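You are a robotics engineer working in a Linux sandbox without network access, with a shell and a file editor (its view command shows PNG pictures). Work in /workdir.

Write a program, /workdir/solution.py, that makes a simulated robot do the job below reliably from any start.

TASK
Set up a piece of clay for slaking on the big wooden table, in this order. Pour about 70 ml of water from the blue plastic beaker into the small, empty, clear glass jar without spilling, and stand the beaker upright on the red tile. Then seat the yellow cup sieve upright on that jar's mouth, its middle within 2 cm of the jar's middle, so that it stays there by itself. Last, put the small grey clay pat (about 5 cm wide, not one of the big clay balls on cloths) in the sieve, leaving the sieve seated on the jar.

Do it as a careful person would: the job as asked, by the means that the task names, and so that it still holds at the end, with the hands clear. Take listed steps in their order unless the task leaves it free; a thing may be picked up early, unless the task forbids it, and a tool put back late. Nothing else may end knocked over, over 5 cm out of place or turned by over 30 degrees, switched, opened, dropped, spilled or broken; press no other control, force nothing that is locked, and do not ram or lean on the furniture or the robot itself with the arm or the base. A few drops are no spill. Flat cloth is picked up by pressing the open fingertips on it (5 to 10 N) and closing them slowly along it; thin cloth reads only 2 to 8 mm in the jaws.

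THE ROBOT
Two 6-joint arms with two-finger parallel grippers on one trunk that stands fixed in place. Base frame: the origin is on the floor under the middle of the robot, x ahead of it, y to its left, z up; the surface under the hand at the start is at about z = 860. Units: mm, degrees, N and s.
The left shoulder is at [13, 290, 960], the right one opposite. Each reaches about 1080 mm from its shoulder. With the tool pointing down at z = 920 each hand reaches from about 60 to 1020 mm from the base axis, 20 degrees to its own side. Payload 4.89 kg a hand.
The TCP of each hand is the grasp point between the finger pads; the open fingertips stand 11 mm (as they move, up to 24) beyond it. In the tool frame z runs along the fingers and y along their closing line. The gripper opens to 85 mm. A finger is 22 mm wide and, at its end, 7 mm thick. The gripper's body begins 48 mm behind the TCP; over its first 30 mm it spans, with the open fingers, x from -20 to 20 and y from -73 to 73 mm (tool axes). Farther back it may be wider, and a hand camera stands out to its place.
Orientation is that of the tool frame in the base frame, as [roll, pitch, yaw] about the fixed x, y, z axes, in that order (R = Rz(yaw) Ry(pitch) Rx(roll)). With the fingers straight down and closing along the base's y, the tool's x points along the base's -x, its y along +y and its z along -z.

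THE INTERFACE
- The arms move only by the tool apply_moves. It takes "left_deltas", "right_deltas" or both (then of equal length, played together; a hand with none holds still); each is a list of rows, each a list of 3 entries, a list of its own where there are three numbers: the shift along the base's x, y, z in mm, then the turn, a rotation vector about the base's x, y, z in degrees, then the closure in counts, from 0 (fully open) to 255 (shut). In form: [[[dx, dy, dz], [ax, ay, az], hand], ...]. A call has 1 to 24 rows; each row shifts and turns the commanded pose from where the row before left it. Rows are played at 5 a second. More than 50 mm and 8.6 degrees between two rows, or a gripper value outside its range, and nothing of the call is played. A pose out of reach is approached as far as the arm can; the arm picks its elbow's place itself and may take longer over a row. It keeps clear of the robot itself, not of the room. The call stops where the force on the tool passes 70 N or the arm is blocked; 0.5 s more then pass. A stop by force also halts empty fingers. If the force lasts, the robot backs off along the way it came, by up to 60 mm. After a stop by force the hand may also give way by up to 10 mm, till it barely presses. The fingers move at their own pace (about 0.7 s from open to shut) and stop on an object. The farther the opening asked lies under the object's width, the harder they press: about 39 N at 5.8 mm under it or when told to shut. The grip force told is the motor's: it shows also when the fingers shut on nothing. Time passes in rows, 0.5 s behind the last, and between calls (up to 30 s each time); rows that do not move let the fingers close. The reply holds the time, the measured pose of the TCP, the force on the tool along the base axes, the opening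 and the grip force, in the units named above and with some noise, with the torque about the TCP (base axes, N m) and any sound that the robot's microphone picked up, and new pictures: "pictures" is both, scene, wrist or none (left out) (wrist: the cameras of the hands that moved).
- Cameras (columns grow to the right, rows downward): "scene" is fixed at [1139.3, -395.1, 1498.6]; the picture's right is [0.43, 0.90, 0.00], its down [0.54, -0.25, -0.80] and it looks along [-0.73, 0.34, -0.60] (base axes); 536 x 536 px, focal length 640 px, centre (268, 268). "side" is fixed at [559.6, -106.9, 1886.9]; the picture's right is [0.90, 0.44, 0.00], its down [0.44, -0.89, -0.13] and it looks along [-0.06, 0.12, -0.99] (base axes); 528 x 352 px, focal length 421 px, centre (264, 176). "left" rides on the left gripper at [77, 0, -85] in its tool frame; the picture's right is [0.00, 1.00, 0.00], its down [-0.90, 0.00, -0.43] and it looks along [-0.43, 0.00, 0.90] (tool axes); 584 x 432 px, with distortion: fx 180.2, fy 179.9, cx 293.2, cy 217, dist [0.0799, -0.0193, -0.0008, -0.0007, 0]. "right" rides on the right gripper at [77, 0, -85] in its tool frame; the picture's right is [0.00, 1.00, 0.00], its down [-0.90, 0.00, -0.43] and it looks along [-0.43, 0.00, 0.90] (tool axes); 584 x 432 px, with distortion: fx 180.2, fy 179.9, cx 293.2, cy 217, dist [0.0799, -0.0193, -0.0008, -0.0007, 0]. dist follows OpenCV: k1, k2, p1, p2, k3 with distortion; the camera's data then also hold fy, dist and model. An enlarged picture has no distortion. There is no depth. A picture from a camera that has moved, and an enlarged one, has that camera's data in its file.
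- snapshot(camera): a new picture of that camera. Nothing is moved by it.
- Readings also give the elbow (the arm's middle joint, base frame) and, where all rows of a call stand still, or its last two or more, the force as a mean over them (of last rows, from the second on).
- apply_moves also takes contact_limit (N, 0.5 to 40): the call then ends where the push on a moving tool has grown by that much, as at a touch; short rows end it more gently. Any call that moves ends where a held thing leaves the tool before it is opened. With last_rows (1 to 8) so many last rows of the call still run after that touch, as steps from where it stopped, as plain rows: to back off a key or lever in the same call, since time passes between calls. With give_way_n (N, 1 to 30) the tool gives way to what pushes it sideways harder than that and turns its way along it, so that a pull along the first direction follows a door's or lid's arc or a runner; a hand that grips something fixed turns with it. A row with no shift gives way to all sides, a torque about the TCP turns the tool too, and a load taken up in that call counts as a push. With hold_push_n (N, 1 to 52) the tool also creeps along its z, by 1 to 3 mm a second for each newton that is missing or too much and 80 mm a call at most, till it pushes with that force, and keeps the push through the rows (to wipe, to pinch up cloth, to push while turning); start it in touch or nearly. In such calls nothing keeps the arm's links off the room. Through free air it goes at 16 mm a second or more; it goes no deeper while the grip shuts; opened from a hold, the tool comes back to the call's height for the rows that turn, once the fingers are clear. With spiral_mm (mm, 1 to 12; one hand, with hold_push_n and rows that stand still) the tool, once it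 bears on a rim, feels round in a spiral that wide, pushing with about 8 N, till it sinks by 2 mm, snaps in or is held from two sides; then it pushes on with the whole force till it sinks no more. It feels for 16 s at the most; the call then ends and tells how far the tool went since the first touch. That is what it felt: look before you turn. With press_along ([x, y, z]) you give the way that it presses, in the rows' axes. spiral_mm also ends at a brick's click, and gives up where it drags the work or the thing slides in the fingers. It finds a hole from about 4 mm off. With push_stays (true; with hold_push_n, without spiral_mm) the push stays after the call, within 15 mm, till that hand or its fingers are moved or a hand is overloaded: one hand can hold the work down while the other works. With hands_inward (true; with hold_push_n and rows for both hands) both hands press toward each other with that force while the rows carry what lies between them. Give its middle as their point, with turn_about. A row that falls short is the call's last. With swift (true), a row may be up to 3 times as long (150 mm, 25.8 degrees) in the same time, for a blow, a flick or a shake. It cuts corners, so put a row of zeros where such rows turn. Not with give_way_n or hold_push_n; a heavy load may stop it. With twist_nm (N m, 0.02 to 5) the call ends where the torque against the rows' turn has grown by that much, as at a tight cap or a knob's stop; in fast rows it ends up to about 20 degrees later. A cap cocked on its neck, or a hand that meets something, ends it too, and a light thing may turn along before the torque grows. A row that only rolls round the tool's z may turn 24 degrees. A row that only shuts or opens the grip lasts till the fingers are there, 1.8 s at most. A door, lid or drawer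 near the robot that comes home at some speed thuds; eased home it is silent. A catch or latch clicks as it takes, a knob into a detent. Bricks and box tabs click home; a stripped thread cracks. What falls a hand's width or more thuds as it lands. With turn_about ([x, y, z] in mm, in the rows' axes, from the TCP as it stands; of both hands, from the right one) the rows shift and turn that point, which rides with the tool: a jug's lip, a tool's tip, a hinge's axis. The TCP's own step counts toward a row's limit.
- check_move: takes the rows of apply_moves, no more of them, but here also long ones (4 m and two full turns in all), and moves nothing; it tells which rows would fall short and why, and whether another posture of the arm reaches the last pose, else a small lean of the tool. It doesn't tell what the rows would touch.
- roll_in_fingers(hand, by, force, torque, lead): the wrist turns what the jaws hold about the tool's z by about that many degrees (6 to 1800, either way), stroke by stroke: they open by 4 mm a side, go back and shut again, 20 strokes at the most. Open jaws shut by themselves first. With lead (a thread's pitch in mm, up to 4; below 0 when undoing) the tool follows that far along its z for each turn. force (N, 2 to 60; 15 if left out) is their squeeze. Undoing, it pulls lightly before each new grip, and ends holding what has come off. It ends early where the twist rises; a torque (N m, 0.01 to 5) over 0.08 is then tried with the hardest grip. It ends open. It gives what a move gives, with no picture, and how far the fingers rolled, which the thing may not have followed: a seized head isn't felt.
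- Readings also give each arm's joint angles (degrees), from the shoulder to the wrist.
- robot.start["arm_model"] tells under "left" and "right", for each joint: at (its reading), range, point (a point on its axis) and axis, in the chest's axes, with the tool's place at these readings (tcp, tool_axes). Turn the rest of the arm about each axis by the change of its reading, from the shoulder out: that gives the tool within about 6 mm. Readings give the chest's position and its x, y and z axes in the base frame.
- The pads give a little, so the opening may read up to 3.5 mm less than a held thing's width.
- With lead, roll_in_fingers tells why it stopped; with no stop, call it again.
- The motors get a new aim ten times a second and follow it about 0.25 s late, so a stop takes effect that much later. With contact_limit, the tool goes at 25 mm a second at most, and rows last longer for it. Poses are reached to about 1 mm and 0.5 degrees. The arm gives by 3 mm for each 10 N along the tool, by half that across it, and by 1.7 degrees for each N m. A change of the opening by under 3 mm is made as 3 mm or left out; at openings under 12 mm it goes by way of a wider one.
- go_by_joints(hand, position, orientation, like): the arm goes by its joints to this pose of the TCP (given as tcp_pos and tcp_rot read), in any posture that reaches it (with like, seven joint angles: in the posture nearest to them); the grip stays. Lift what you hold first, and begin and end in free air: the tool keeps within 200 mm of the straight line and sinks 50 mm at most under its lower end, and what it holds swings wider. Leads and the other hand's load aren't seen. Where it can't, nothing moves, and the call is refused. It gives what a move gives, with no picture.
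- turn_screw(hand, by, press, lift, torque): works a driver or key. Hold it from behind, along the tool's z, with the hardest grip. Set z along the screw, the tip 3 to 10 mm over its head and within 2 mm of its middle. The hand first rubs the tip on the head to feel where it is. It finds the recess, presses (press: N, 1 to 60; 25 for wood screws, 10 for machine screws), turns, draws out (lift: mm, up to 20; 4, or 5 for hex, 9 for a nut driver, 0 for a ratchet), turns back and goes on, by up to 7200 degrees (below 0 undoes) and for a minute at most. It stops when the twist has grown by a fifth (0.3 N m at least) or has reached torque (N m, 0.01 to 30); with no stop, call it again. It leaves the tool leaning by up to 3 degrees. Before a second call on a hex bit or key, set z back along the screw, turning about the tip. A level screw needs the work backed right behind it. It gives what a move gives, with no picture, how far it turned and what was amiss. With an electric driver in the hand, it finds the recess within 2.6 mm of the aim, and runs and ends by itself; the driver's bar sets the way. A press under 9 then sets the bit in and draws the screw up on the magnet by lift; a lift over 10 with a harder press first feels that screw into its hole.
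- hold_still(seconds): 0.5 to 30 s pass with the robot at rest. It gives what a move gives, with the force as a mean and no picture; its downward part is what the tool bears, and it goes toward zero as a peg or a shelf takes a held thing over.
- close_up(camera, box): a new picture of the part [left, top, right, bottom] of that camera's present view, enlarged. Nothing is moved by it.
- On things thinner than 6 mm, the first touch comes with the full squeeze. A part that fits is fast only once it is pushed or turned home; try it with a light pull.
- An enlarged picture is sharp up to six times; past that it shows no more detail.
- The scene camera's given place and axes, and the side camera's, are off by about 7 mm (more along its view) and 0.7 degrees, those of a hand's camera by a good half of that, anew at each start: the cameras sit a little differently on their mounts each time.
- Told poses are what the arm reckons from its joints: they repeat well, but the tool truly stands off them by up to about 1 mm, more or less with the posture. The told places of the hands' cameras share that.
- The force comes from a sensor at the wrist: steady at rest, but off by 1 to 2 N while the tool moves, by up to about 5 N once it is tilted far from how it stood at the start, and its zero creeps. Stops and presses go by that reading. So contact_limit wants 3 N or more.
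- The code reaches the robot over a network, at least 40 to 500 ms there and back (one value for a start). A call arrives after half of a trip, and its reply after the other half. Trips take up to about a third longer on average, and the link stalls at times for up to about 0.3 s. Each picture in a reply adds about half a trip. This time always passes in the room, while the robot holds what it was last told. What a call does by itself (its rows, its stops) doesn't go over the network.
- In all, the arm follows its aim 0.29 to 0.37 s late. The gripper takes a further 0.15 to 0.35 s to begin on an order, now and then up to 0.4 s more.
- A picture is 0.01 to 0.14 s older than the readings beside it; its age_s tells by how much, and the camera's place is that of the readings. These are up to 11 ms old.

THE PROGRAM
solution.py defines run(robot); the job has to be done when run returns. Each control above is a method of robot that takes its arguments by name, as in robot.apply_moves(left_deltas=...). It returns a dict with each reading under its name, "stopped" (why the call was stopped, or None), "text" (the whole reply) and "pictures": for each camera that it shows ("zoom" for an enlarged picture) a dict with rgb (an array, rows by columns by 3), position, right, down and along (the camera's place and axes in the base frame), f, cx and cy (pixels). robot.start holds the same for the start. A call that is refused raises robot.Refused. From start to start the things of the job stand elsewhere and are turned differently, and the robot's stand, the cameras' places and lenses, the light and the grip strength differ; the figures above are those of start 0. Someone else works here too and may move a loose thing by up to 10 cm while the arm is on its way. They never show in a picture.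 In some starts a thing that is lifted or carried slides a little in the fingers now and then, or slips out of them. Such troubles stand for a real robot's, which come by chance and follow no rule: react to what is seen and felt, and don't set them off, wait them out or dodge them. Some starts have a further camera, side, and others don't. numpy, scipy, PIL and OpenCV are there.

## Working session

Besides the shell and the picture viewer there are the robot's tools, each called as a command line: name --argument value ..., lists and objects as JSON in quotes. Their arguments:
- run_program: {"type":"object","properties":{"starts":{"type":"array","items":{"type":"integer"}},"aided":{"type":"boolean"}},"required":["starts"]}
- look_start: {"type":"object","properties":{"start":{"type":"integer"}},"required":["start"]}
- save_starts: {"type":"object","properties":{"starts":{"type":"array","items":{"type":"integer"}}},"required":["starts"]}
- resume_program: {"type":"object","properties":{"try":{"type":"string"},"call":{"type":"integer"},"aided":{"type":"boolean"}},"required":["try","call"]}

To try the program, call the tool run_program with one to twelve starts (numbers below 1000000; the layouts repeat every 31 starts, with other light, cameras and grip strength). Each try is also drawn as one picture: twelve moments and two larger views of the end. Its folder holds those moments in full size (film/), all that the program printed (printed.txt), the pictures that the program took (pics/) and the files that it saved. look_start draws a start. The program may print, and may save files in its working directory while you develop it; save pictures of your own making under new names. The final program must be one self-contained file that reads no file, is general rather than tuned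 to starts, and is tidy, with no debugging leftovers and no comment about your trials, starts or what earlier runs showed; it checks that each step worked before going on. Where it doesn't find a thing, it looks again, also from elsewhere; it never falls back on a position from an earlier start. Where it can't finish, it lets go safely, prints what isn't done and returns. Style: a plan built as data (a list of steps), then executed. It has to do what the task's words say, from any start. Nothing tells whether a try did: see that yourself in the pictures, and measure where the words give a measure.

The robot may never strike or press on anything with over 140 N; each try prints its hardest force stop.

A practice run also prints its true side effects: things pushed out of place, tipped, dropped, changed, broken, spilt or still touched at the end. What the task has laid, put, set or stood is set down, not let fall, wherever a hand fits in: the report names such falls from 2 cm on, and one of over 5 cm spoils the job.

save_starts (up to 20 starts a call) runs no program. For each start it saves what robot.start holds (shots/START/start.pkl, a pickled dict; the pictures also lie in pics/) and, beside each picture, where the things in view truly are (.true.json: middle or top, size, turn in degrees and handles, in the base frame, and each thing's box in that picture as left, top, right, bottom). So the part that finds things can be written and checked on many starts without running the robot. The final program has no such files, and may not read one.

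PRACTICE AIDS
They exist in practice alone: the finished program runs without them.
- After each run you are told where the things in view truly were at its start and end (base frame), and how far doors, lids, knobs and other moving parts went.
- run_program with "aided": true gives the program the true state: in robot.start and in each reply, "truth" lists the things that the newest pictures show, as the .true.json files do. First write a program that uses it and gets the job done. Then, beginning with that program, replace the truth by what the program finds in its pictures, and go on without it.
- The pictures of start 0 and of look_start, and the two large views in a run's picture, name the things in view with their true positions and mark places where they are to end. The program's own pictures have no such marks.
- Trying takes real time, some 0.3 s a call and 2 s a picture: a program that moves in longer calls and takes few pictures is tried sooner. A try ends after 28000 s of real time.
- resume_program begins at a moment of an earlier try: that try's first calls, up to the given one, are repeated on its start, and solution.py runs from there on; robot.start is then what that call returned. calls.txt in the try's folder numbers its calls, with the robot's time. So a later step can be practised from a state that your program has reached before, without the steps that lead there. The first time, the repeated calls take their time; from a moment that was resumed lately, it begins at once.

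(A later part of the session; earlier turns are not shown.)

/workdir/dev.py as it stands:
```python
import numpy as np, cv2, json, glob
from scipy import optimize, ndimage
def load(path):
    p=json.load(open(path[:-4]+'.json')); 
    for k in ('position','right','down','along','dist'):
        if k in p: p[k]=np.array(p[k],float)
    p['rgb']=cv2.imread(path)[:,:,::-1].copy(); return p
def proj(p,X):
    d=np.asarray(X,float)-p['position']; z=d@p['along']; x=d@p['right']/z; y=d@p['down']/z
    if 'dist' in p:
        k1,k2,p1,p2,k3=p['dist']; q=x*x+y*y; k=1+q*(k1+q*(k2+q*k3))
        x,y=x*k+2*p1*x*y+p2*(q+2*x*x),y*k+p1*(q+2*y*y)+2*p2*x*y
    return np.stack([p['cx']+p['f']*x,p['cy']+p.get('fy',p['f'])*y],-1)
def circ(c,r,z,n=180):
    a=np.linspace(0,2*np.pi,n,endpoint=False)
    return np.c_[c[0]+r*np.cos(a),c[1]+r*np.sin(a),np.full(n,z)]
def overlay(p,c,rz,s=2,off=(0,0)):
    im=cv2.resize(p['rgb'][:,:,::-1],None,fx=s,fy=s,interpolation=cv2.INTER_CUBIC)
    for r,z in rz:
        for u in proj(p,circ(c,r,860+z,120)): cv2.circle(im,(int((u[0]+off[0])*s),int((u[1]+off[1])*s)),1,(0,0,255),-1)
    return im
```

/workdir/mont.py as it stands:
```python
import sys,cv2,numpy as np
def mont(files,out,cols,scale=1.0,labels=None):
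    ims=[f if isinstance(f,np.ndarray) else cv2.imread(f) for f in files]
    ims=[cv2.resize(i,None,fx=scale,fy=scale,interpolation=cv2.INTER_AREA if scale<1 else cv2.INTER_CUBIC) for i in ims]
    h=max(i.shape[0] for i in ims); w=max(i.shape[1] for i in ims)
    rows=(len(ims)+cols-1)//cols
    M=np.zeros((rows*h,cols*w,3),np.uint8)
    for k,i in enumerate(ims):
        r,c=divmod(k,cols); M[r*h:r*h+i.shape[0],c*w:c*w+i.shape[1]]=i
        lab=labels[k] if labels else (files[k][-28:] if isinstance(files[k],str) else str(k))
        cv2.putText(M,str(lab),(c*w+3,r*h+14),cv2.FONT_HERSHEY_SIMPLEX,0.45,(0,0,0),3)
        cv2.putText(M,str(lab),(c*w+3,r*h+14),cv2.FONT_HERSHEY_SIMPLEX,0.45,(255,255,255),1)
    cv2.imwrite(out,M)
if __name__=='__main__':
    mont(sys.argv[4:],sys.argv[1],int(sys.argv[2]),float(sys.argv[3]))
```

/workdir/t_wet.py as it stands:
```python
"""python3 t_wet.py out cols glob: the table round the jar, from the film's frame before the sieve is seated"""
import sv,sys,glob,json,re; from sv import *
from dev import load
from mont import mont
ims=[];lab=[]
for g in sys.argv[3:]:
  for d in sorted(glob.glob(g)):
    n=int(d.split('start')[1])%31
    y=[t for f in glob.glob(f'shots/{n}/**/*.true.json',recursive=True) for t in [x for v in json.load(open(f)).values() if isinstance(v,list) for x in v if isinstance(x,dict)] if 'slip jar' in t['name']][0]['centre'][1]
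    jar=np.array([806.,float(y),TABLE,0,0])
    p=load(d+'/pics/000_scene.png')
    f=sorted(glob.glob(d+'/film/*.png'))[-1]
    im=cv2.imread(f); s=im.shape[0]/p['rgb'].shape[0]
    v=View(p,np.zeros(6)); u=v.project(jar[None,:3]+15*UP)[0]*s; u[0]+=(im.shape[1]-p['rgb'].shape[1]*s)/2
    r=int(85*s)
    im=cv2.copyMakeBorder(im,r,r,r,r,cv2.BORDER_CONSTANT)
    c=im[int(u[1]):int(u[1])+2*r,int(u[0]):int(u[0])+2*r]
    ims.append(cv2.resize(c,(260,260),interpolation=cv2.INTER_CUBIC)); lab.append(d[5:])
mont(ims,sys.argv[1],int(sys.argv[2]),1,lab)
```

```bash
cd /workdir && md5sum solution.py runs/026_start112/solution.py && python3 mont.py /tmp/end12.png 4 0.62 $(for s in $(seq 112 123); do ls runs/026_start$s/film/11_*; done) && python3 t_wet.py /tmp/wet4.png 6 'runs/026*' && python3 t_jar.py /tmp/jarA.png 026_start112:-115 026_start113:-165 026_start114:-115 026_start115:-65 026_start116:-115 026_start117:-115; python3 t_jar.py /tmp/jarB.png 026_start118:-115 026_start119:-165 026_start120:-15 026_start121:-15 026_start122:-115 026_start123:-15
```

```text
1b4609b41332c24ed9281780a1e11919  solution.py
1b4609b41332c24ed9281780a1e11919  runs/026_start112/solution.py
runs/026_start112 [('074', 0.43, 197), ('152', 0.3, 221), ('194', 0.7, 178)]
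runs/026_start113 [('076', 0.78, 237), ('155', 0.63, 222)]
runs/026_start114 [('076', 0.41, 230), ('155', 0.33, 222)]
runs/026_start115 [('074', 0.42, 198), ('187', 0.25, 177), ('251', 0.12, 185)]
runs/026_start116 [('226', 0.68, 175)]
runs/026_start117 [('072', 0.78, 196), ('151', 0.42, 179)]
runs/026_start118 [('074', 0.91, 196), ('153', 0.72, 178)]
runs/026_start119 [('072', 0.53, 230), ('151', 0.55, 221)]
runs/026_start120 [('071', 0.46, 195), ('149', 0.47, 222)]
runs/026_start121 [('074', 0.73, 229), ('171', 0.57, 222)]
runs/026_start122 [('074', 0.42, 196), ('153', 0.45, 178)]
runs/026_start123 [('074', 0.78, 231), ('153', 0.54, 178)]
```

View /tmp/end12.png

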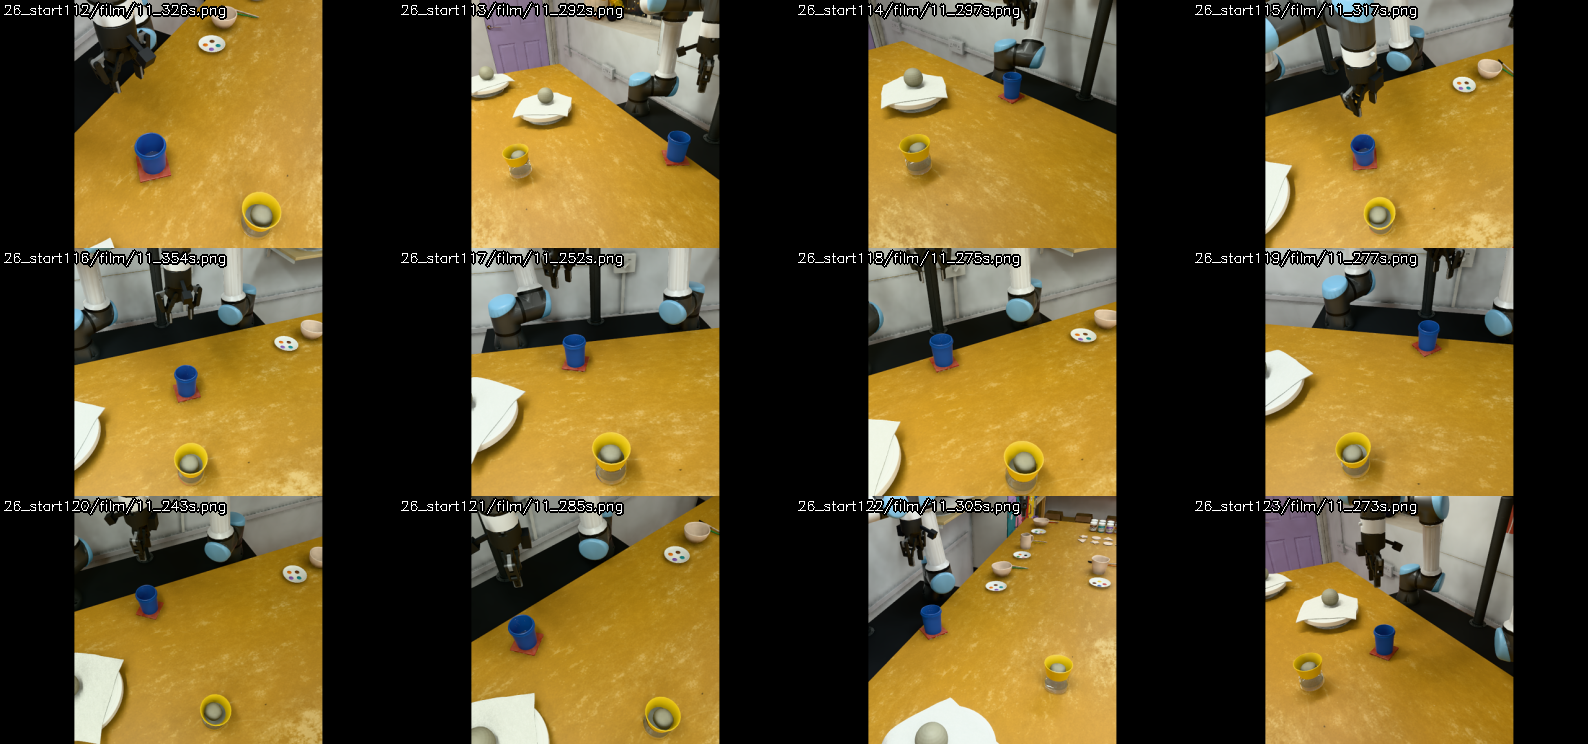

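View /tmp/wet4.png

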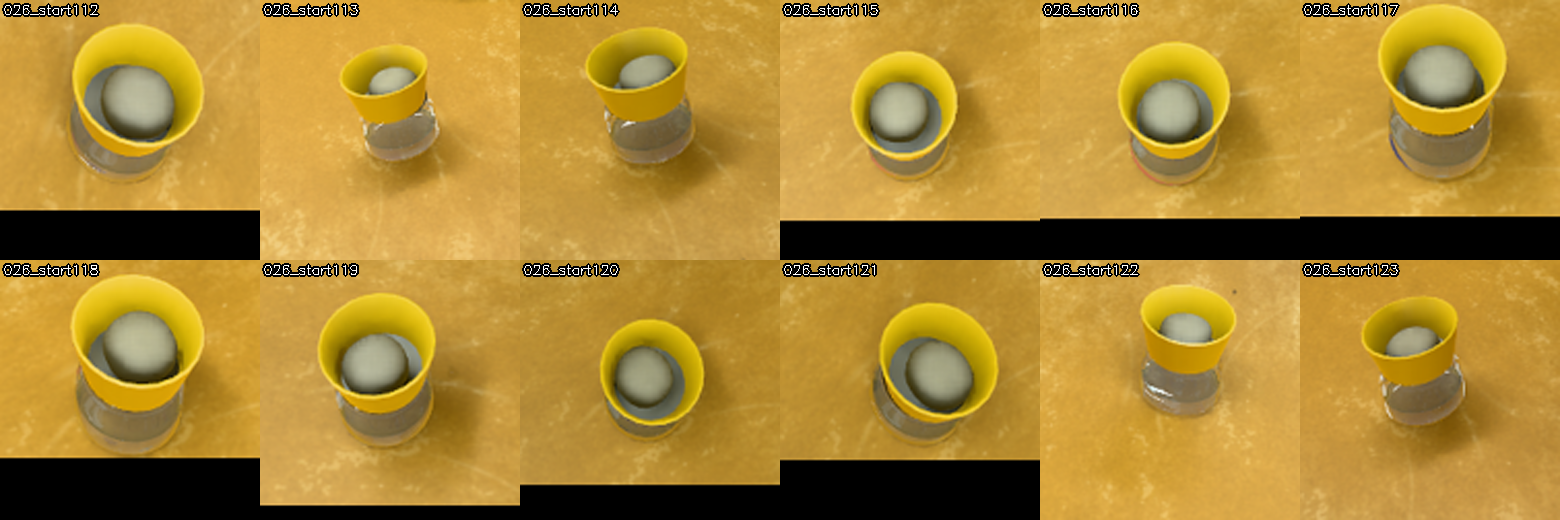

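View /tmp/jarA.png

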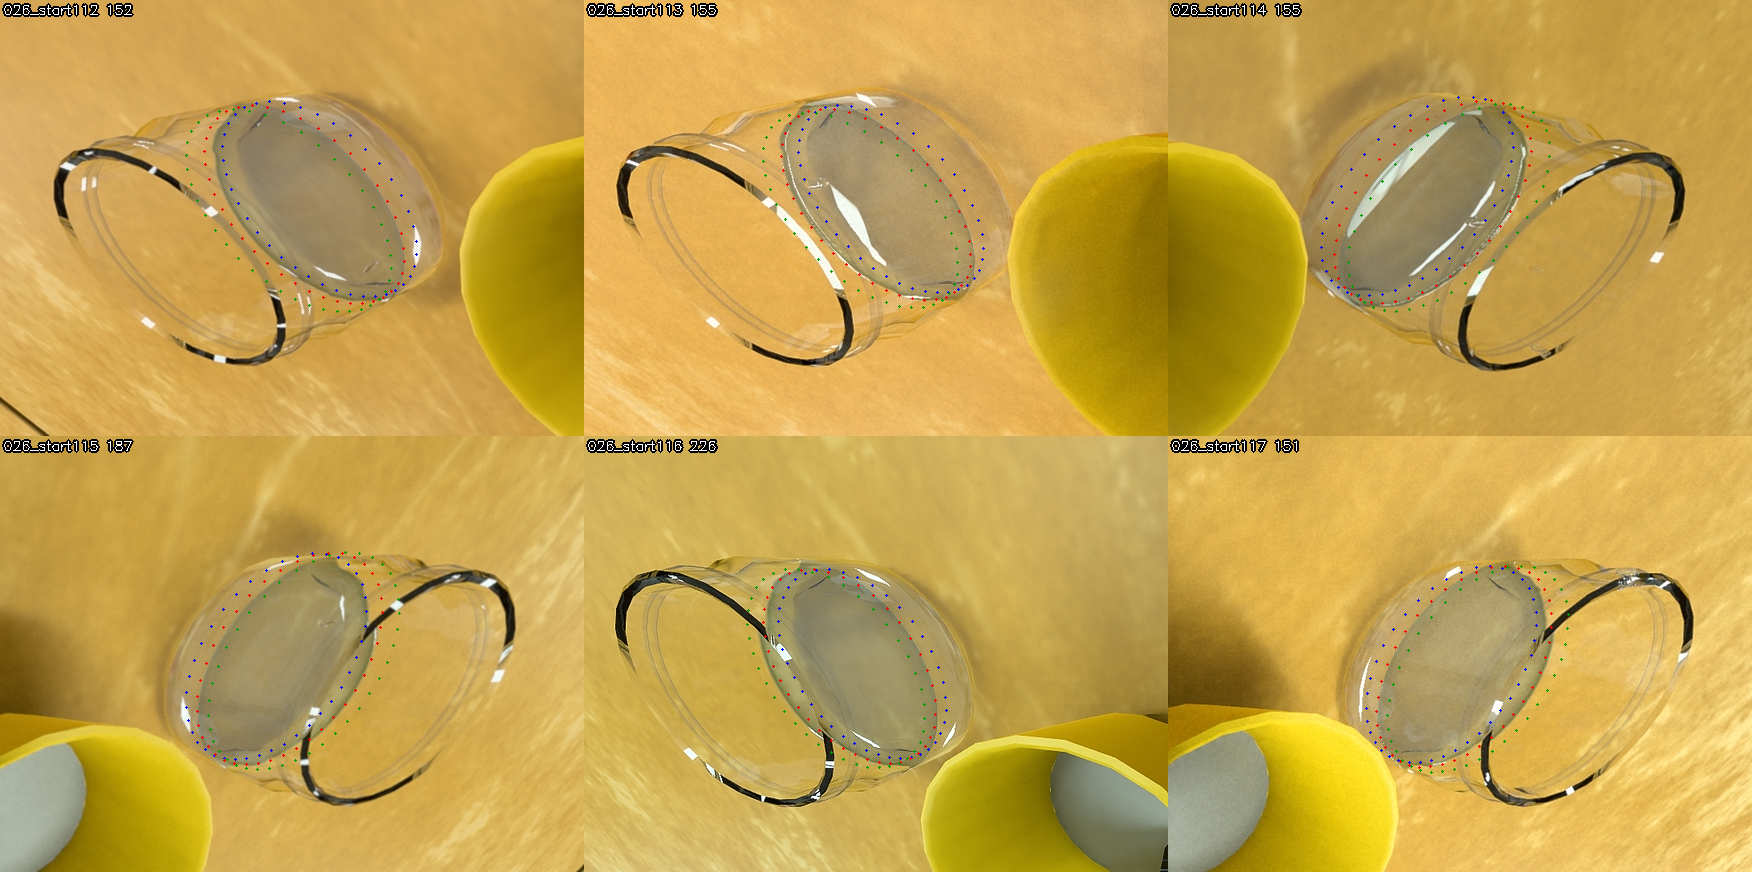

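View /tmp/jarB.png

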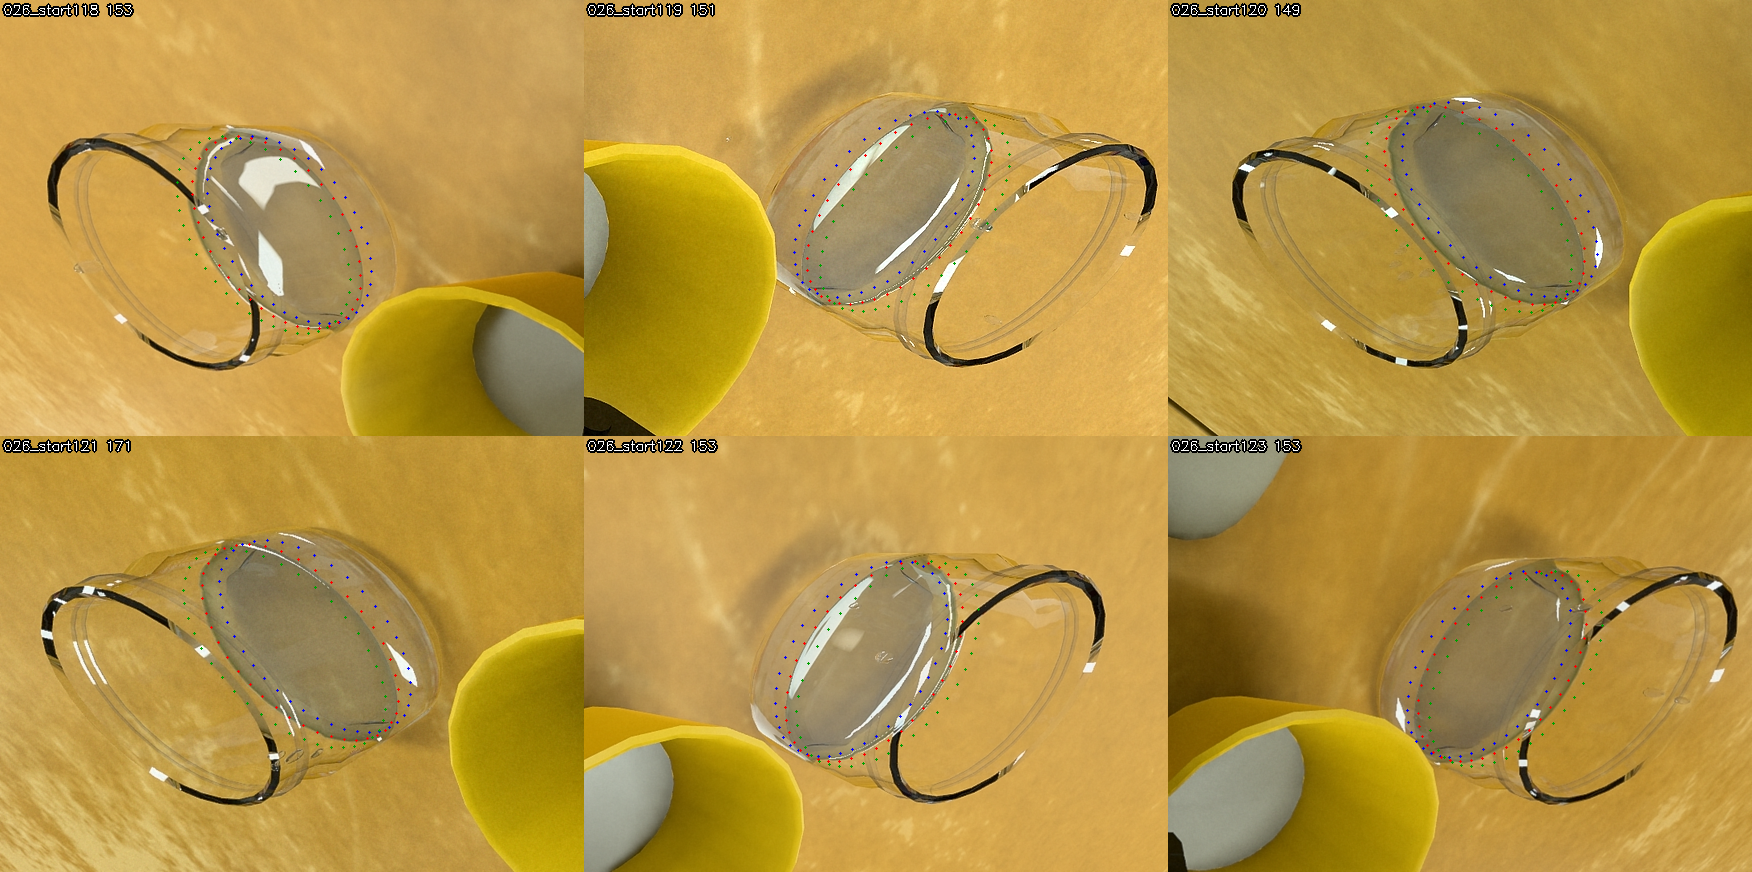

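View /workdir/runs/026_start115/film.png

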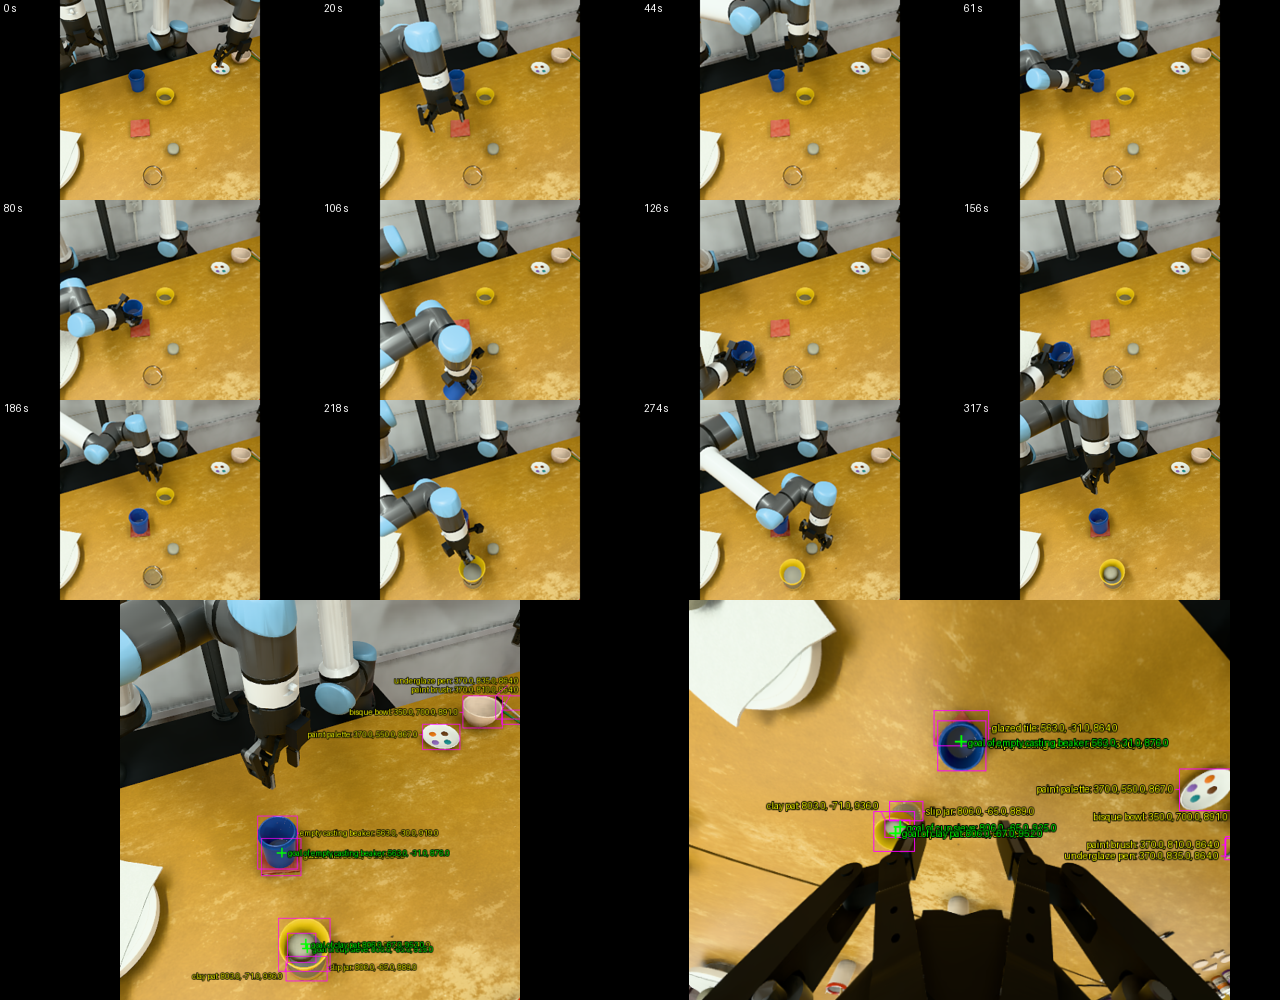

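run_program --starts '[124,125,126,127,128,129,130,131,132,135,137,139]' --aided false

```text
start 124: the program ran to its end; ended at 305 s after 208 calls; force stops 0; side effects: none; picture: runs/027_start124/film.png
truly, at the start (base frame, mm): empty casting beaker middle [579.0, -122.0, 910.0], turned 37.0 degrees; slip jar middle [806.0, -115.0, 889.0], turned 180.0 degrees; glazed tile middle [301.0, -156.0, 864.0], turned 97.0 degrees; cup sieve middle [450.0, 100.0, 883.0], turned 180.0 degrees; clay pat middle [689.0, -61.0, 874.0], turned 157.0 degrees; clay ball middle [561.0, -514.0, 958.0]; window side turntable plate middle [578.0, -494.0, 911.0], turned to 0.0 degrees (shut 0.0, open 360.0); calico cloth middle [569.0, -510.0, 921.0], its own corners [[753.0, -459.0, 911.0], [518.0, -331.0, 915.0], [406.0, -552.0, 882.0], [622.0, -666.0, 876.0]], 100% lying open; window side turntable middle [578.0, -494.0, 879.0], turned 180.0 degrees
truly, at the end (base frame, mm): empty casting beaker middle [301.0, -156.0, 919.0], turned 169.0 degrees; slip jar middle [806.0, -115.0, 889.0], turned 180.0 degrees; glazed tile middle [301.0, -156.0, 864.0], turned 97.0 degrees; cup sieve middle [806.0, -117.0, 941.0], turned 19.0 degrees; clay pat middle [810.0, -120.0, 936.0], turned -164.0 degrees; bisque bowl middle [350.0, 650.0, 891.0], turned 160.0 degrees; paint palette middle [370.0, 500.0, 867.0], turned -156.0 degrees; paint brush middle [370.0, 760.0, 864.0], turned -171.0 degrees; underglaze pen middle [370.0, 785.0, 864.0], turned 179.0 degrees
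truly, parts that move: window side turntable plate turns from 0 (shut) to 360 (open) degrees: 0 at the start, 0 to 0 on the way, 0 at the end
About 71 ml have gone into the jar.
Could not yet put the pat in the sieve: stopped in row 5 (right hand): the held thing left the tool; the commanded pose is now the measured one
All steps are done.

start 125: the program ran to its end; ended at 358 s after 270 calls; force stops 0; side effects: none; picture: runs/027_start125/film.png
truly, at the start (base frame, mm): empty casting beaker middle [399.0, -118.0, 910.0], turned -146.0 degrees; slip jar middle [806.0, -65.0, 889.0], turned 180.0 degrees; glazed tile middle [291.0, 97.0, 864.0], turned 129.0 degrees; cup sieve middle [450.0, 150.0, 883.0], turned 180.0 degrees; clay pat middle [633.0, 146.0, 874.0], turned 175.0 degrees; clay ball middle [561.0, -464.0, 958.0]
truly, at the end (base frame, mm): empty casting beaker middle [291.0, 97.0, 919.0], turned -150.0 degrees; slip jar middle [806.0, -65.0, 889.0], turned -180.0 degrees; glazed tile middle [291.0, 97.0, 864.0], turned 129.0 degrees; cup sieve middle [807.0, -64.0, 941.0], turned -98.0 degrees; clay pat middle [800.0, -62.0, 936.0], turned -50.0 degrees; bisque bowl middle [350.0, 700.0, 891.0], turned 160.0 degrees; paint palette middle [370.0, 550.0, 867.0], turned -156.0 degrees; paint brush middle [370.0, 810.0, 864.0], turned -171.0 degrees; underglaze pen middle [370.0, 835.0, 864.0], turned 179.0 degrees
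truly, parts that move: window side turntable plate turns from 0 (shut) to 360 (open) degrees: 0 at the start, 0 to 0 on the way, 0 at the end
About 69 ml have gone into the jar.
Could not yet stand the beaker on the tile: the beaker has slid in the fingers
Could not yet stand the beaker on the tile: the beaker has slid in the fingers
Could not yet put the pat in the sieve: stopped in row 9 (right hand): the held thing left the tool; the commanded pose is now the measured one
All steps are done.

start 126: the program ran to its end; ended at 254 s after 186 calls; force stops 0; side effects: none; picture: runs/027_start126/film.png
truly, at the start (base frame, mm): empty casting beaker middle [561.0, -106.0, 910.0], turned 96.0 degrees; slip jar middle [806.0, -115.0, 889.0], turned 180.0 degrees; glazed tile middle [384.0, -110.0, 864.0], turned 127.0 degrees; cup sieve middle [450.0, 100.0, 883.0], turned 180.0 degrees; clay pat middle [563.0, 114.0, 874.0], turned -28.0 degrees; clay ball middle [561.0, -514.0, 958.0]; window side turntable plate middle [578.0, -494.0, 911.0], turned to 0.0 degrees (shut 0.0, open 360.0); calico cloth middle [569.0, -510.0, 921.0], its own corners [[753.0, -459.0, 911.0], [518.0, -331.0, 915.0], [406.0, -552.0, 882.0], [622.0, -666.0, 876.0]], 100% lying open; window side turntable middle [578.0, -494.0, 879.0], turned 180.0 degrees
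truly, at the end (base frame, mm): empty casting beaker middle [383.0, -110.0, 919.0], turned -116.0 degrees; slip jar middle [806.0, -115.0, 889.0], turned 180.0 degrees; glazed tile middle [384.0, -110.0, 864.0], turned 127.0 degrees; cup sieve middle [806.0, -115.0, 941.0], turned 127.0 degrees; clay pat middle [804.0, -111.0, 936.0], turned -28.0 degrees; bisque bowl middle [350.0, 650.0, 891.0], turned 160.0 degrees; paint palette middle [370.0, 500.0, 867.0], turned -156.0 degrees; paint brush middle [370.0, 760.0, 864.0], turned -171.0 degrees; underglaze pen middle [370.0, 785.0, 864.0], turned 179.0 degrees
truly, parts that move: window side turntable plate turns from 0 (shut) to 360 (open) degrees: 0 at the start, 0 to 0 on the way, 0 at the end
About 72 ml have gone into the jar.
All steps are done.

start 127: the program ran to its end; ended at 247 s after 185 calls; force stops 0; side effects: none; picture: runs/027_start127/film.png
truly, at the start (base frame, mm): empty casting beaker middle [494.0, -132.0, 910.0], turned 85.0 degrees; slip jar middle [806.0, -65.0, 889.0], turned 180.0 degrees; glazed tile middle [231.0, 27.0, 864.0], turned -156.0 degrees; cup sieve middle [450.0, 150.0, 883.0], turned 180.0 degrees; clay pat middle [699.0, 107.0, 874.0], turned 13.0 degrees; clay ball middle [561.0, -464.0, 958.0]; paint palette middle [370.0, 550.0, 867.0], turned -156.0 degrees; window side turntable plate middle [578.0, -444.0, 911.0], turned to 0.0 degrees (shut 0.0, open 360.0); calico cloth middle [569.0, -460.0, 921.0], its own corners [[753.0, -409.0, 911.0], [518.0, -281.0, 915.0], [406.0, -502.0, 882.0], [622.0, -616.0, 876.0]], 100% lying open
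truly, at the end (base frame, mm): empty casting beaker middle [231.0, 26.0, 919.0], turned 83.0 degrees; slip jar middle [806.0, -65.0, 889.0], turned 180.0 degrees; glazed tile middle [231.0, 27.0, 864.0], turned -156.0 degrees; cup sieve middle [803.0, -67.0, 941.0], turned -146.0 degrees; clay pat middle [801.0, -73.0, 936.0], turned -17.0 degrees; bisque bowl middle [350.0, 700.0, 891.0], turned 160.0 degrees; paint palette middle [370.0, 550.0, 867.0], turned -156.0 degrees; paint brush middle [370.0, 810.0, 864.0], turned -171.0 degrees; underglaze pen middle [370.0, 835.0, 864.0], turned 179.0 degrees
truly, parts that move: window side turntable plate turns from 0 (shut) to 360 (open) degrees: 0 at the start, 0 to 0 on the way, 0 at the end
About 70 ml have gone into the jar.
All steps are done.

start 128: the program ran to its end; ended at 273 s after 189 calls; force stops 0; side effects: none; picture: runs/027_start128/film.png
truly, at the start (base frame, mm): empty casting beaker middle [604.0, -108.0, 910.0], turned 4.0 degrees; slip jar middle [806.0, -115.0, 889.0], turned 180.0 degrees; glazed tile middle [335.0, 131.0, 864.0], turned -164.0 degrees; cup sieve middle [450.0, 100.0, 883.0], turned 180.0 degrees; clay pat middle [545.0, -1.0, 874.0], turned 64.0 degrees; clay ball middle [561.0, -514.0, 958.0]; window side turntable plate middle [578.0, -494.0, 911.0], turned to 0.0 degrees (shut 0.0, open 360.0); calico cloth middle [570.0, -510.0, 921.0], its own corners [[753.0, -459.0, 911.0], [518.0, -331.0, 915.0], [406.0, -552.0, 882.0], [622.0, -666.0, 876.0]], 100% lying open; window side turntable middle [578.0, -494.0, 879.0], turned -180.0 degrees
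truly, at the end (base frame, mm): empty casting beaker middle [335.0, 131.0, 919.0], turned 139.0 degrees; slip jar middle [806.0, -115.0, 889.0], turned 180.0 degrees; glazed tile middle [335.0, 131.0, 864.0], turned -164.0 degrees; cup sieve middle [807.0, -117.0, 941.0], turned -89.0 degrees; clay pat middle [811.0, -122.0, 936.0], turned -43.0 degrees; bisque bowl middle [350.0, 650.0, 891.0], turned 160.0 degrees; paint palette middle [370.0, 500.0, 867.0], turned -156.0 degrees; paint brush middle [370.0, 760.0, 864.0], turned -171.0 degrees; underglaze pen middle [370.0, 785.0, 864.0], turned 179.0 degrees
truly, parts that move: window side turntable plate turns from 0 (shut) to 360 (open) degrees: 0 at the start, 0 to 0 on the way, 0 at the end
About 66 ml have gone into the jar.
All steps are done.

start 129: the program ran to its end; ended at 379 s after 239 calls; force stops 0; side effects: none; picture: runs/027_start129/film.png
truly, at the start (base frame, mm): empty casting beaker middle [659.0, -215.0, 910.0], turned 30.0 degrees; slip jar middle [806.0, -115.0, 889.0], turned 180.0 degrees; glazed tile middle [257.0, 77.0, 864.0], turned -90.0 degrees; cup sieve middle [450.0, 100.0, 883.0], turned 180.0 degrees; clay pat middle [707.0, 117.0, 874.0], turned -53.0 degrees; paint palette middle [370.0, 500.0, 867.0], turned -156.0 degrees
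truly, at the end (base frame, mm): empty casting beaker middle [257.0, 77.0, 919.0], turned 21.0 degrees; slip jar middle [806.0, -115.0, 889.0], turned -180.0 degrees; glazed tile middle [257.0, 77.0, 864.0], turned -90.0 degrees; cup sieve middle [806.0, -112.0, 941.0], turned -78.0 degrees; clay pat middle [806.0, -111.0, 936.0], turned -178.0 degrees; bisque bowl middle [350.0, 650.0, 891.0], turned 160.0 degrees; paint palette middle [370.0, 500.0, 867.0], turned -156.0 degrees; paint brush middle [370.0, 760.0, 864.0], turned -171.0 degrees; underglaze pen middle [370.0, 785.0, 864.0], turned 179.0 degrees
truly, parts that move: window side turntable plate turns from 0 (shut) to 360 (open) degrees: 0 at the start, 0 to 0 on the way, 0 at the end
About 71 ml have gone into the jar.
Could not yet put the pat in the sieve: stopped in row 13 (right hand): the held thing left the tool; the commanded pose is now the measured one
Could not yet put the pat in the sieve: the pat had gone from its place
All steps are done.

start 130: the program ran to its end; ended at 273 s after 187 calls; force stops 0; side effects: none; picture: runs/027_start130/film.png
truly, at the start (base frame, mm): empty casting beaker middle [586.0, 5.0, 910.0], turned 23.0 degrees; slip jar middle [806.0, -115.0, 889.0], turned 180.0 degrees; glazed tile middle [290.0, 158.0, 864.0], turned -80.0 degrees; cup sieve middle [450.0, 100.0, 883.0], turned 180.0 degrees; clay pat middle [713.0, 174.0, 874.0], turned 85.0 degrees; paint palette middle [370.0, 500.0, 867.0], turned -156.0 degrees; clay ball middle [561.0, -514.0, 958.0]; window side turntable plate middle [578.0, -494.0, 911.0], turned to 0.0 degrees (shut 0.0, open 360.0); calico cloth middle [569.0, -510.0, 921.0], its own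 corners [[753.0, -459.0, 911.0], [518.0, -331.0, 915.0], [406.0, -552.0, 882.0], [622.0, -666.0, 876.0]], 100% lying open; window side turntable middle [578.0, -494.0, 879.0], turned 180.0 degrees
truly, at the end (base frame, mm): empty casting beaker middle [291.0, 158.0, 919.0], turned 68.0 degrees; slip jar middle [806.0, -115.0, 889.0], turned 180.0 degrees; glazed tile middle [290.0, 158.0, 864.0], turned -80.0 degrees; cup sieve middle [803.0, -114.0, 941.0], turned 38.0 degrees; clay pat middle [796.0, -114.0, 936.0], turned -60.0 degrees; bisque bowl middle [350.0, 650.0, 891.0], turned 160.0 degrees; paint palette middle [370.0, 500.0, 867.0], turned -156.0 degrees; paint brush middle [370.0, 760.0, 864.0], turned -171.0 degrees; underglaze pen middle [370.0, 785.0, 864.0], turned 179.0 degrees
truly, parts that move: window side turntable plate turns from 0 (shut) to 360 (open) degrees: 0 at the start, 0 to 0 on the way, 0 at the end
About 69 ml have gone into the jar.
All steps are done.

start 131: the program ran to its end; ended at 631 s after 469 calls; force stops 0; side effects: none; picture: runs/027_start131/film.png
truly, at the start (base frame, mm): empty casting beaker middle [600.0, -118.0, 910.0], turned -52.0 degrees; slip jar middle [806.0, -15.0, 889.0], turned 180.0 degrees; glazed tile middle [273.0, 1.0, 864.0], turned -163.0 degrees; cup sieve middle [450.0, 200.0, 883.0], turned 180.0 degrees; clay pat middle [557.0, 161.0, 874.0], turned 154.0 degrees; clay ball middle [561.0, -414.0, 958.0]; window side turntable plate middle [578.0, -394.0, 911.0], turned to 0.0 degrees (shut 0.0, open 360.0); calico cloth middle [569.0, -410.0, 921.0], its own corners [[753.0, -359.0, 911.0], [518.0, -231.0, 915.0], [406.0, -452.0, 882.0], [622.0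, -566.0, 876.0]], 100% lying open; window side turntable middle [578.0, -394.0, 879.0], turned 180.0 degrees
truly, at the end (base frame, mm): empty casting beaker middle [275.0, -2.0, 919.0], turned -87.0 degrees; slip jar middle [806.0, -15.0, 889.0], turned 180.0 degrees; glazed tile middle [273.0, 1.0, 864.0], turned -163.0 degrees; cup sieve middle [805.0, -16.0, 941.0], turned 142.0 degrees; clay pat middle [810.0, -19.0, 936.0], turned -172.0 degrees; paint palette middle [370.0, 600.0, 867.0], turned -156.0 degrees; bisque bowl middle [350.0, 750.0, 891.0], turned 160.0 degrees
truly, parts that move: window side turntable plate turns from 0 (shut) to 360 (open) degrees: 0 at the start, 0 to 0 on the way, 0 at the end
About 67 ml have gone into the jar.
Could not yet seat the sieve on the jar: the sieve does not stay where it was seen
Could not yet seat the sieve on the jar: the sieve does not stay where it was seen
Could not yet seat the sieve on the jar: the sieve does not come to rest where it should
All steps are done.

start 132: the program ran to its end; ended at 275 s after 186 calls; force stops 0; side effects: none; picture: runs/027_start132/film.png
truly, at the start (base frame, mm): empty casting beaker middle [509.0, -148.0, 910.0], turned 137.0 degrees; slip jar middle [806.0, -15.0, 889.0], turned 180.0 degrees; glazed tile middle [322.0, 194.0, 864.0], turned 63.0 degrees; cup sieve middle [450.0, 200.0, 883.0], turned 180.0 degrees; clay pat middle [437.0, 19.0, 874.0], turned -147.0 degrees; clay ball middle [561.0, -414.0, 958.0]; window side turntable plate middle [578.0, -394.0, 911.0], turned to 0.0 degrees (shut 0.0, open 360.0); calico cloth middle [570.0, -410.0, 921.0], its own corners [[753.0, -359.0, 911.0], [518.0, -231.0, 915.0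], [406.0, -452.0, 882.0], [622.0, -566.0, 876.0]], 100% lying open; window side turntable middle [578.0, -394.0, 879.0], turned -180.0 degrees
truly, at the end (base frame, mm): empty casting beaker middle [322.0, 194.0, 919.0], turned 46.0 degrees; slip jar middle [806.0, -15.0, 889.0], turned -180.0 degrees; glazed tile middle [322.0, 194.0, 864.0], turned 63.0 degrees; cup sieve middle [803.0, -15.0, 941.0], turned -56.0 degrees; clay pat middle [808.0, -15.0, 936.0], turned -118.0 degrees; paint palette middle [370.0, 600.0, 867.0], turned -156.0 degrees; bisque bowl middle [350.0, 750.0, 891.0], turned 160.0 degrees
truly, parts that move: window side turntable plate turns from 0 (shut) to 360 (open) degrees: 0 at the start, 0 to 0 on the way, 0 at the end
About 69 ml have gone into the jar.
All steps are done.

start 135: the program ran to its end; ended at 270 s after 185 calls; force stops 0; side effects: none; picture: runs/027_start135/film.png
truly, at the start (base frame, mm): empty casting beaker middle [607.0, -214.0, 910.0], turned -128.0 degrees; slip jar middle [806.0, -115.0, 889.0], turned 180.0 degrees; glazed tile middle [259.0, -170.0, 864.0], turned -34.0 degrees; cup sieve middle [450.0, 100.0, 883.0], turned 180.0 degrees; clay pat middle [843.0, -28.0, 874.0], turned 148.0 degrees; clay ball middle [561.0, -514.0, 958.0]; window side turntable plate middle [578.0, -494.0, 911.0], turned to 0.0 degrees (shut 0.0, open 360.0); calico cloth middle [569.0, -510.0, 921.0], its own corners [[753.0, -459.0, 911.0], [518.0, -331.0, 915.0], [406.0, -552.0, 882.0], [622.0, -666.0, 876.0]], 100% lying open; paint palette middle [370.0, 500.0, 867.0], turned -156.0 degrees; window side turntable middle [578.0, -494.0, 879.0], turned 180.0 degrees
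truly, at the end (base frame, mm): empty casting beaker middle [259.0, -170.0, 919.0], turned -172.0 degrees; slip jar middle [805.0, -115.0, 889.0], turned 180.0 degrees; glazed tile middle [259.0, -170.0, 864.0], turned -34.0 degrees; cup sieve middle [803.0, -115.0, 941.0], turned -55.0 degrees; clay pat middle [797.0, -113.0, 936.0], turned 165.0 degrees; bisque bowl middle [350.0, 650.0, 891.0], turned 160.0 degrees; paint palette middle [370.0, 500.0, 867.0], turned -156.0 degrees; paint brush middle [370.0, 760.0, 864.0], turned -171.0 degrees; underglaze pen middle [370.0, 785.0, 864.0], turned 179.0 degrees
truly, parts that move: window side turntable plate turns from 0 (shut) to 360 (open) degrees: 0 at the start, 0 to 0 on the way, 0 at the end
About 70 ml have gone into the jar.
All steps are done.

start 137: the program ran to its end; ended at 339 s after 202 calls; force stops 0; side effects: none; picture: runs/027_start137/film.png
truly, at the start (base frame, mm): empty casting beaker middle [345.0, -203.0, 910.0], turned 75.0 degrees; slip jar middle [806.0, -115.0, 889.0], turned 180.0 degrees; glazed tile middle [304.0, 124.0, 864.0], turned 163.0 degrees; cup sieve middle [450.0, 100.0, 883.0], turned 180.0 degrees; clay pat middle [810.0, 25.0, 874.0], turned 100.0 degrees; clay ball middle [561.0, -514.0, 958.0]; window side turntable plate middle [578.0, -494.0, 911.0], turned to 0.0 degrees (shut 0.0, open 360.0); calico cloth middle [569.0, -510.0, 921.0], its own corners [[753.0, -459.0, 911.0], [518.0, -331.0, 915.0], [406.0, -552.0, 882.0], [622.0, -666.0, 876.0]], 100% lying open; window side turntable middle [578.0, -494.0, 879.0], turned 180.0 degrees
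truly, at the end (base frame, mm): empty casting beaker middle [305.0, 124.0, 919.0], turned 120.0 degrees; slip jar middle [806.0, -115.0, 889.0], turned 180.0 degrees; glazed tile middle [304.0, 124.0, 864.0], turned 163.0 degrees; cup sieve middle [804.0, -115.0, 941.0], turned 68.0 degrees; clay pat middle [804.0, -115.0, 936.0], turned 162.0 degrees; bisque bowl middle [350.0, 650.0, 891.0], turned 160.0 degrees; paint palette middle [370.0, 500.0, 867.0], turned -156.0 degrees; paint brush middle [370.0, 760.0, 864.0], turned -171.0 degrees; underglaze pen middle [370.0, 785.0, 864.0], turned 179.0 degrees
truly, parts that move: window side turntable plate turns from 0 (shut) to 360 (open) degrees: 0 at the start, 0 to 0 on the way, 0 at the end
About 70 ml have gone into the jar.
All steps are done.

start 139: the program ran to its end; ended at 254 s after 187 calls; force stops 0; side effects: none; picture: runs/027_start139/film.png
truly, at the start (base frame, mm): empty casting beaker middle [684.0, -41.0, 910.0], turned -119.0 degrees; slip jar middle [806.0, -15.0, 889.0], turned 180.0 degrees; glazed tile middle [279.0, -135.0, 864.0], turned 124.0 degrees; cup sieve middle [450.0, 200.0, 883.0], turned 180.0 degrees; clay pat middle [546.0, 37.0, 874.0], turned -138.0 degrees; clay ball middle [561.0, -414.0, 958.0]; calico cloth middle [569.0, -410.0, 921.0], its own corners [[753.0, -359.0, 911.0], [518.0, -231.0, 915.0], [406.0, -452.0, 882.0], [622.0, -566.0, 876.0]], 100% lying open; window side turntable plate middle [578.0, -394.0, 911.0], turned to 0.0 degrees (shut 0.0, open 360.0); window side turntable middle [578.0, -394.0, 879.0], turned 180.0 degrees
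truly, at the end (base frame, mm): empty casting beaker middle [278.0, -135.0, 919.0], turned -149.0 degrees; slip jar middle [806.0, -15.0, 889.0], turned 180.0 degrees; glazed tile middle [279.0, -135.0, 864.0], turned 124.0 degrees; cup sieve middle [804.0, -15.0, 941.0], turned -7.0 degrees; clay pat middle [798.0, -11.0, 936.0], turned 123.0 degrees; paint palette middle [370.0, 600.0, 867.0], turned -156.0 degrees; bisque bowl middle [350.0, 750.0, 891.0], turned 160.0 degrees; clay ball middle [561.0, -414.0, 958.0]
truly, parts that move: window side turntable plate turns from 0 (shut) to 360 (open) degrees: 0 at the start, 0 to 0 on the way, 0 at the end
About 70 ml have gone into the jar.
All steps are done.
```

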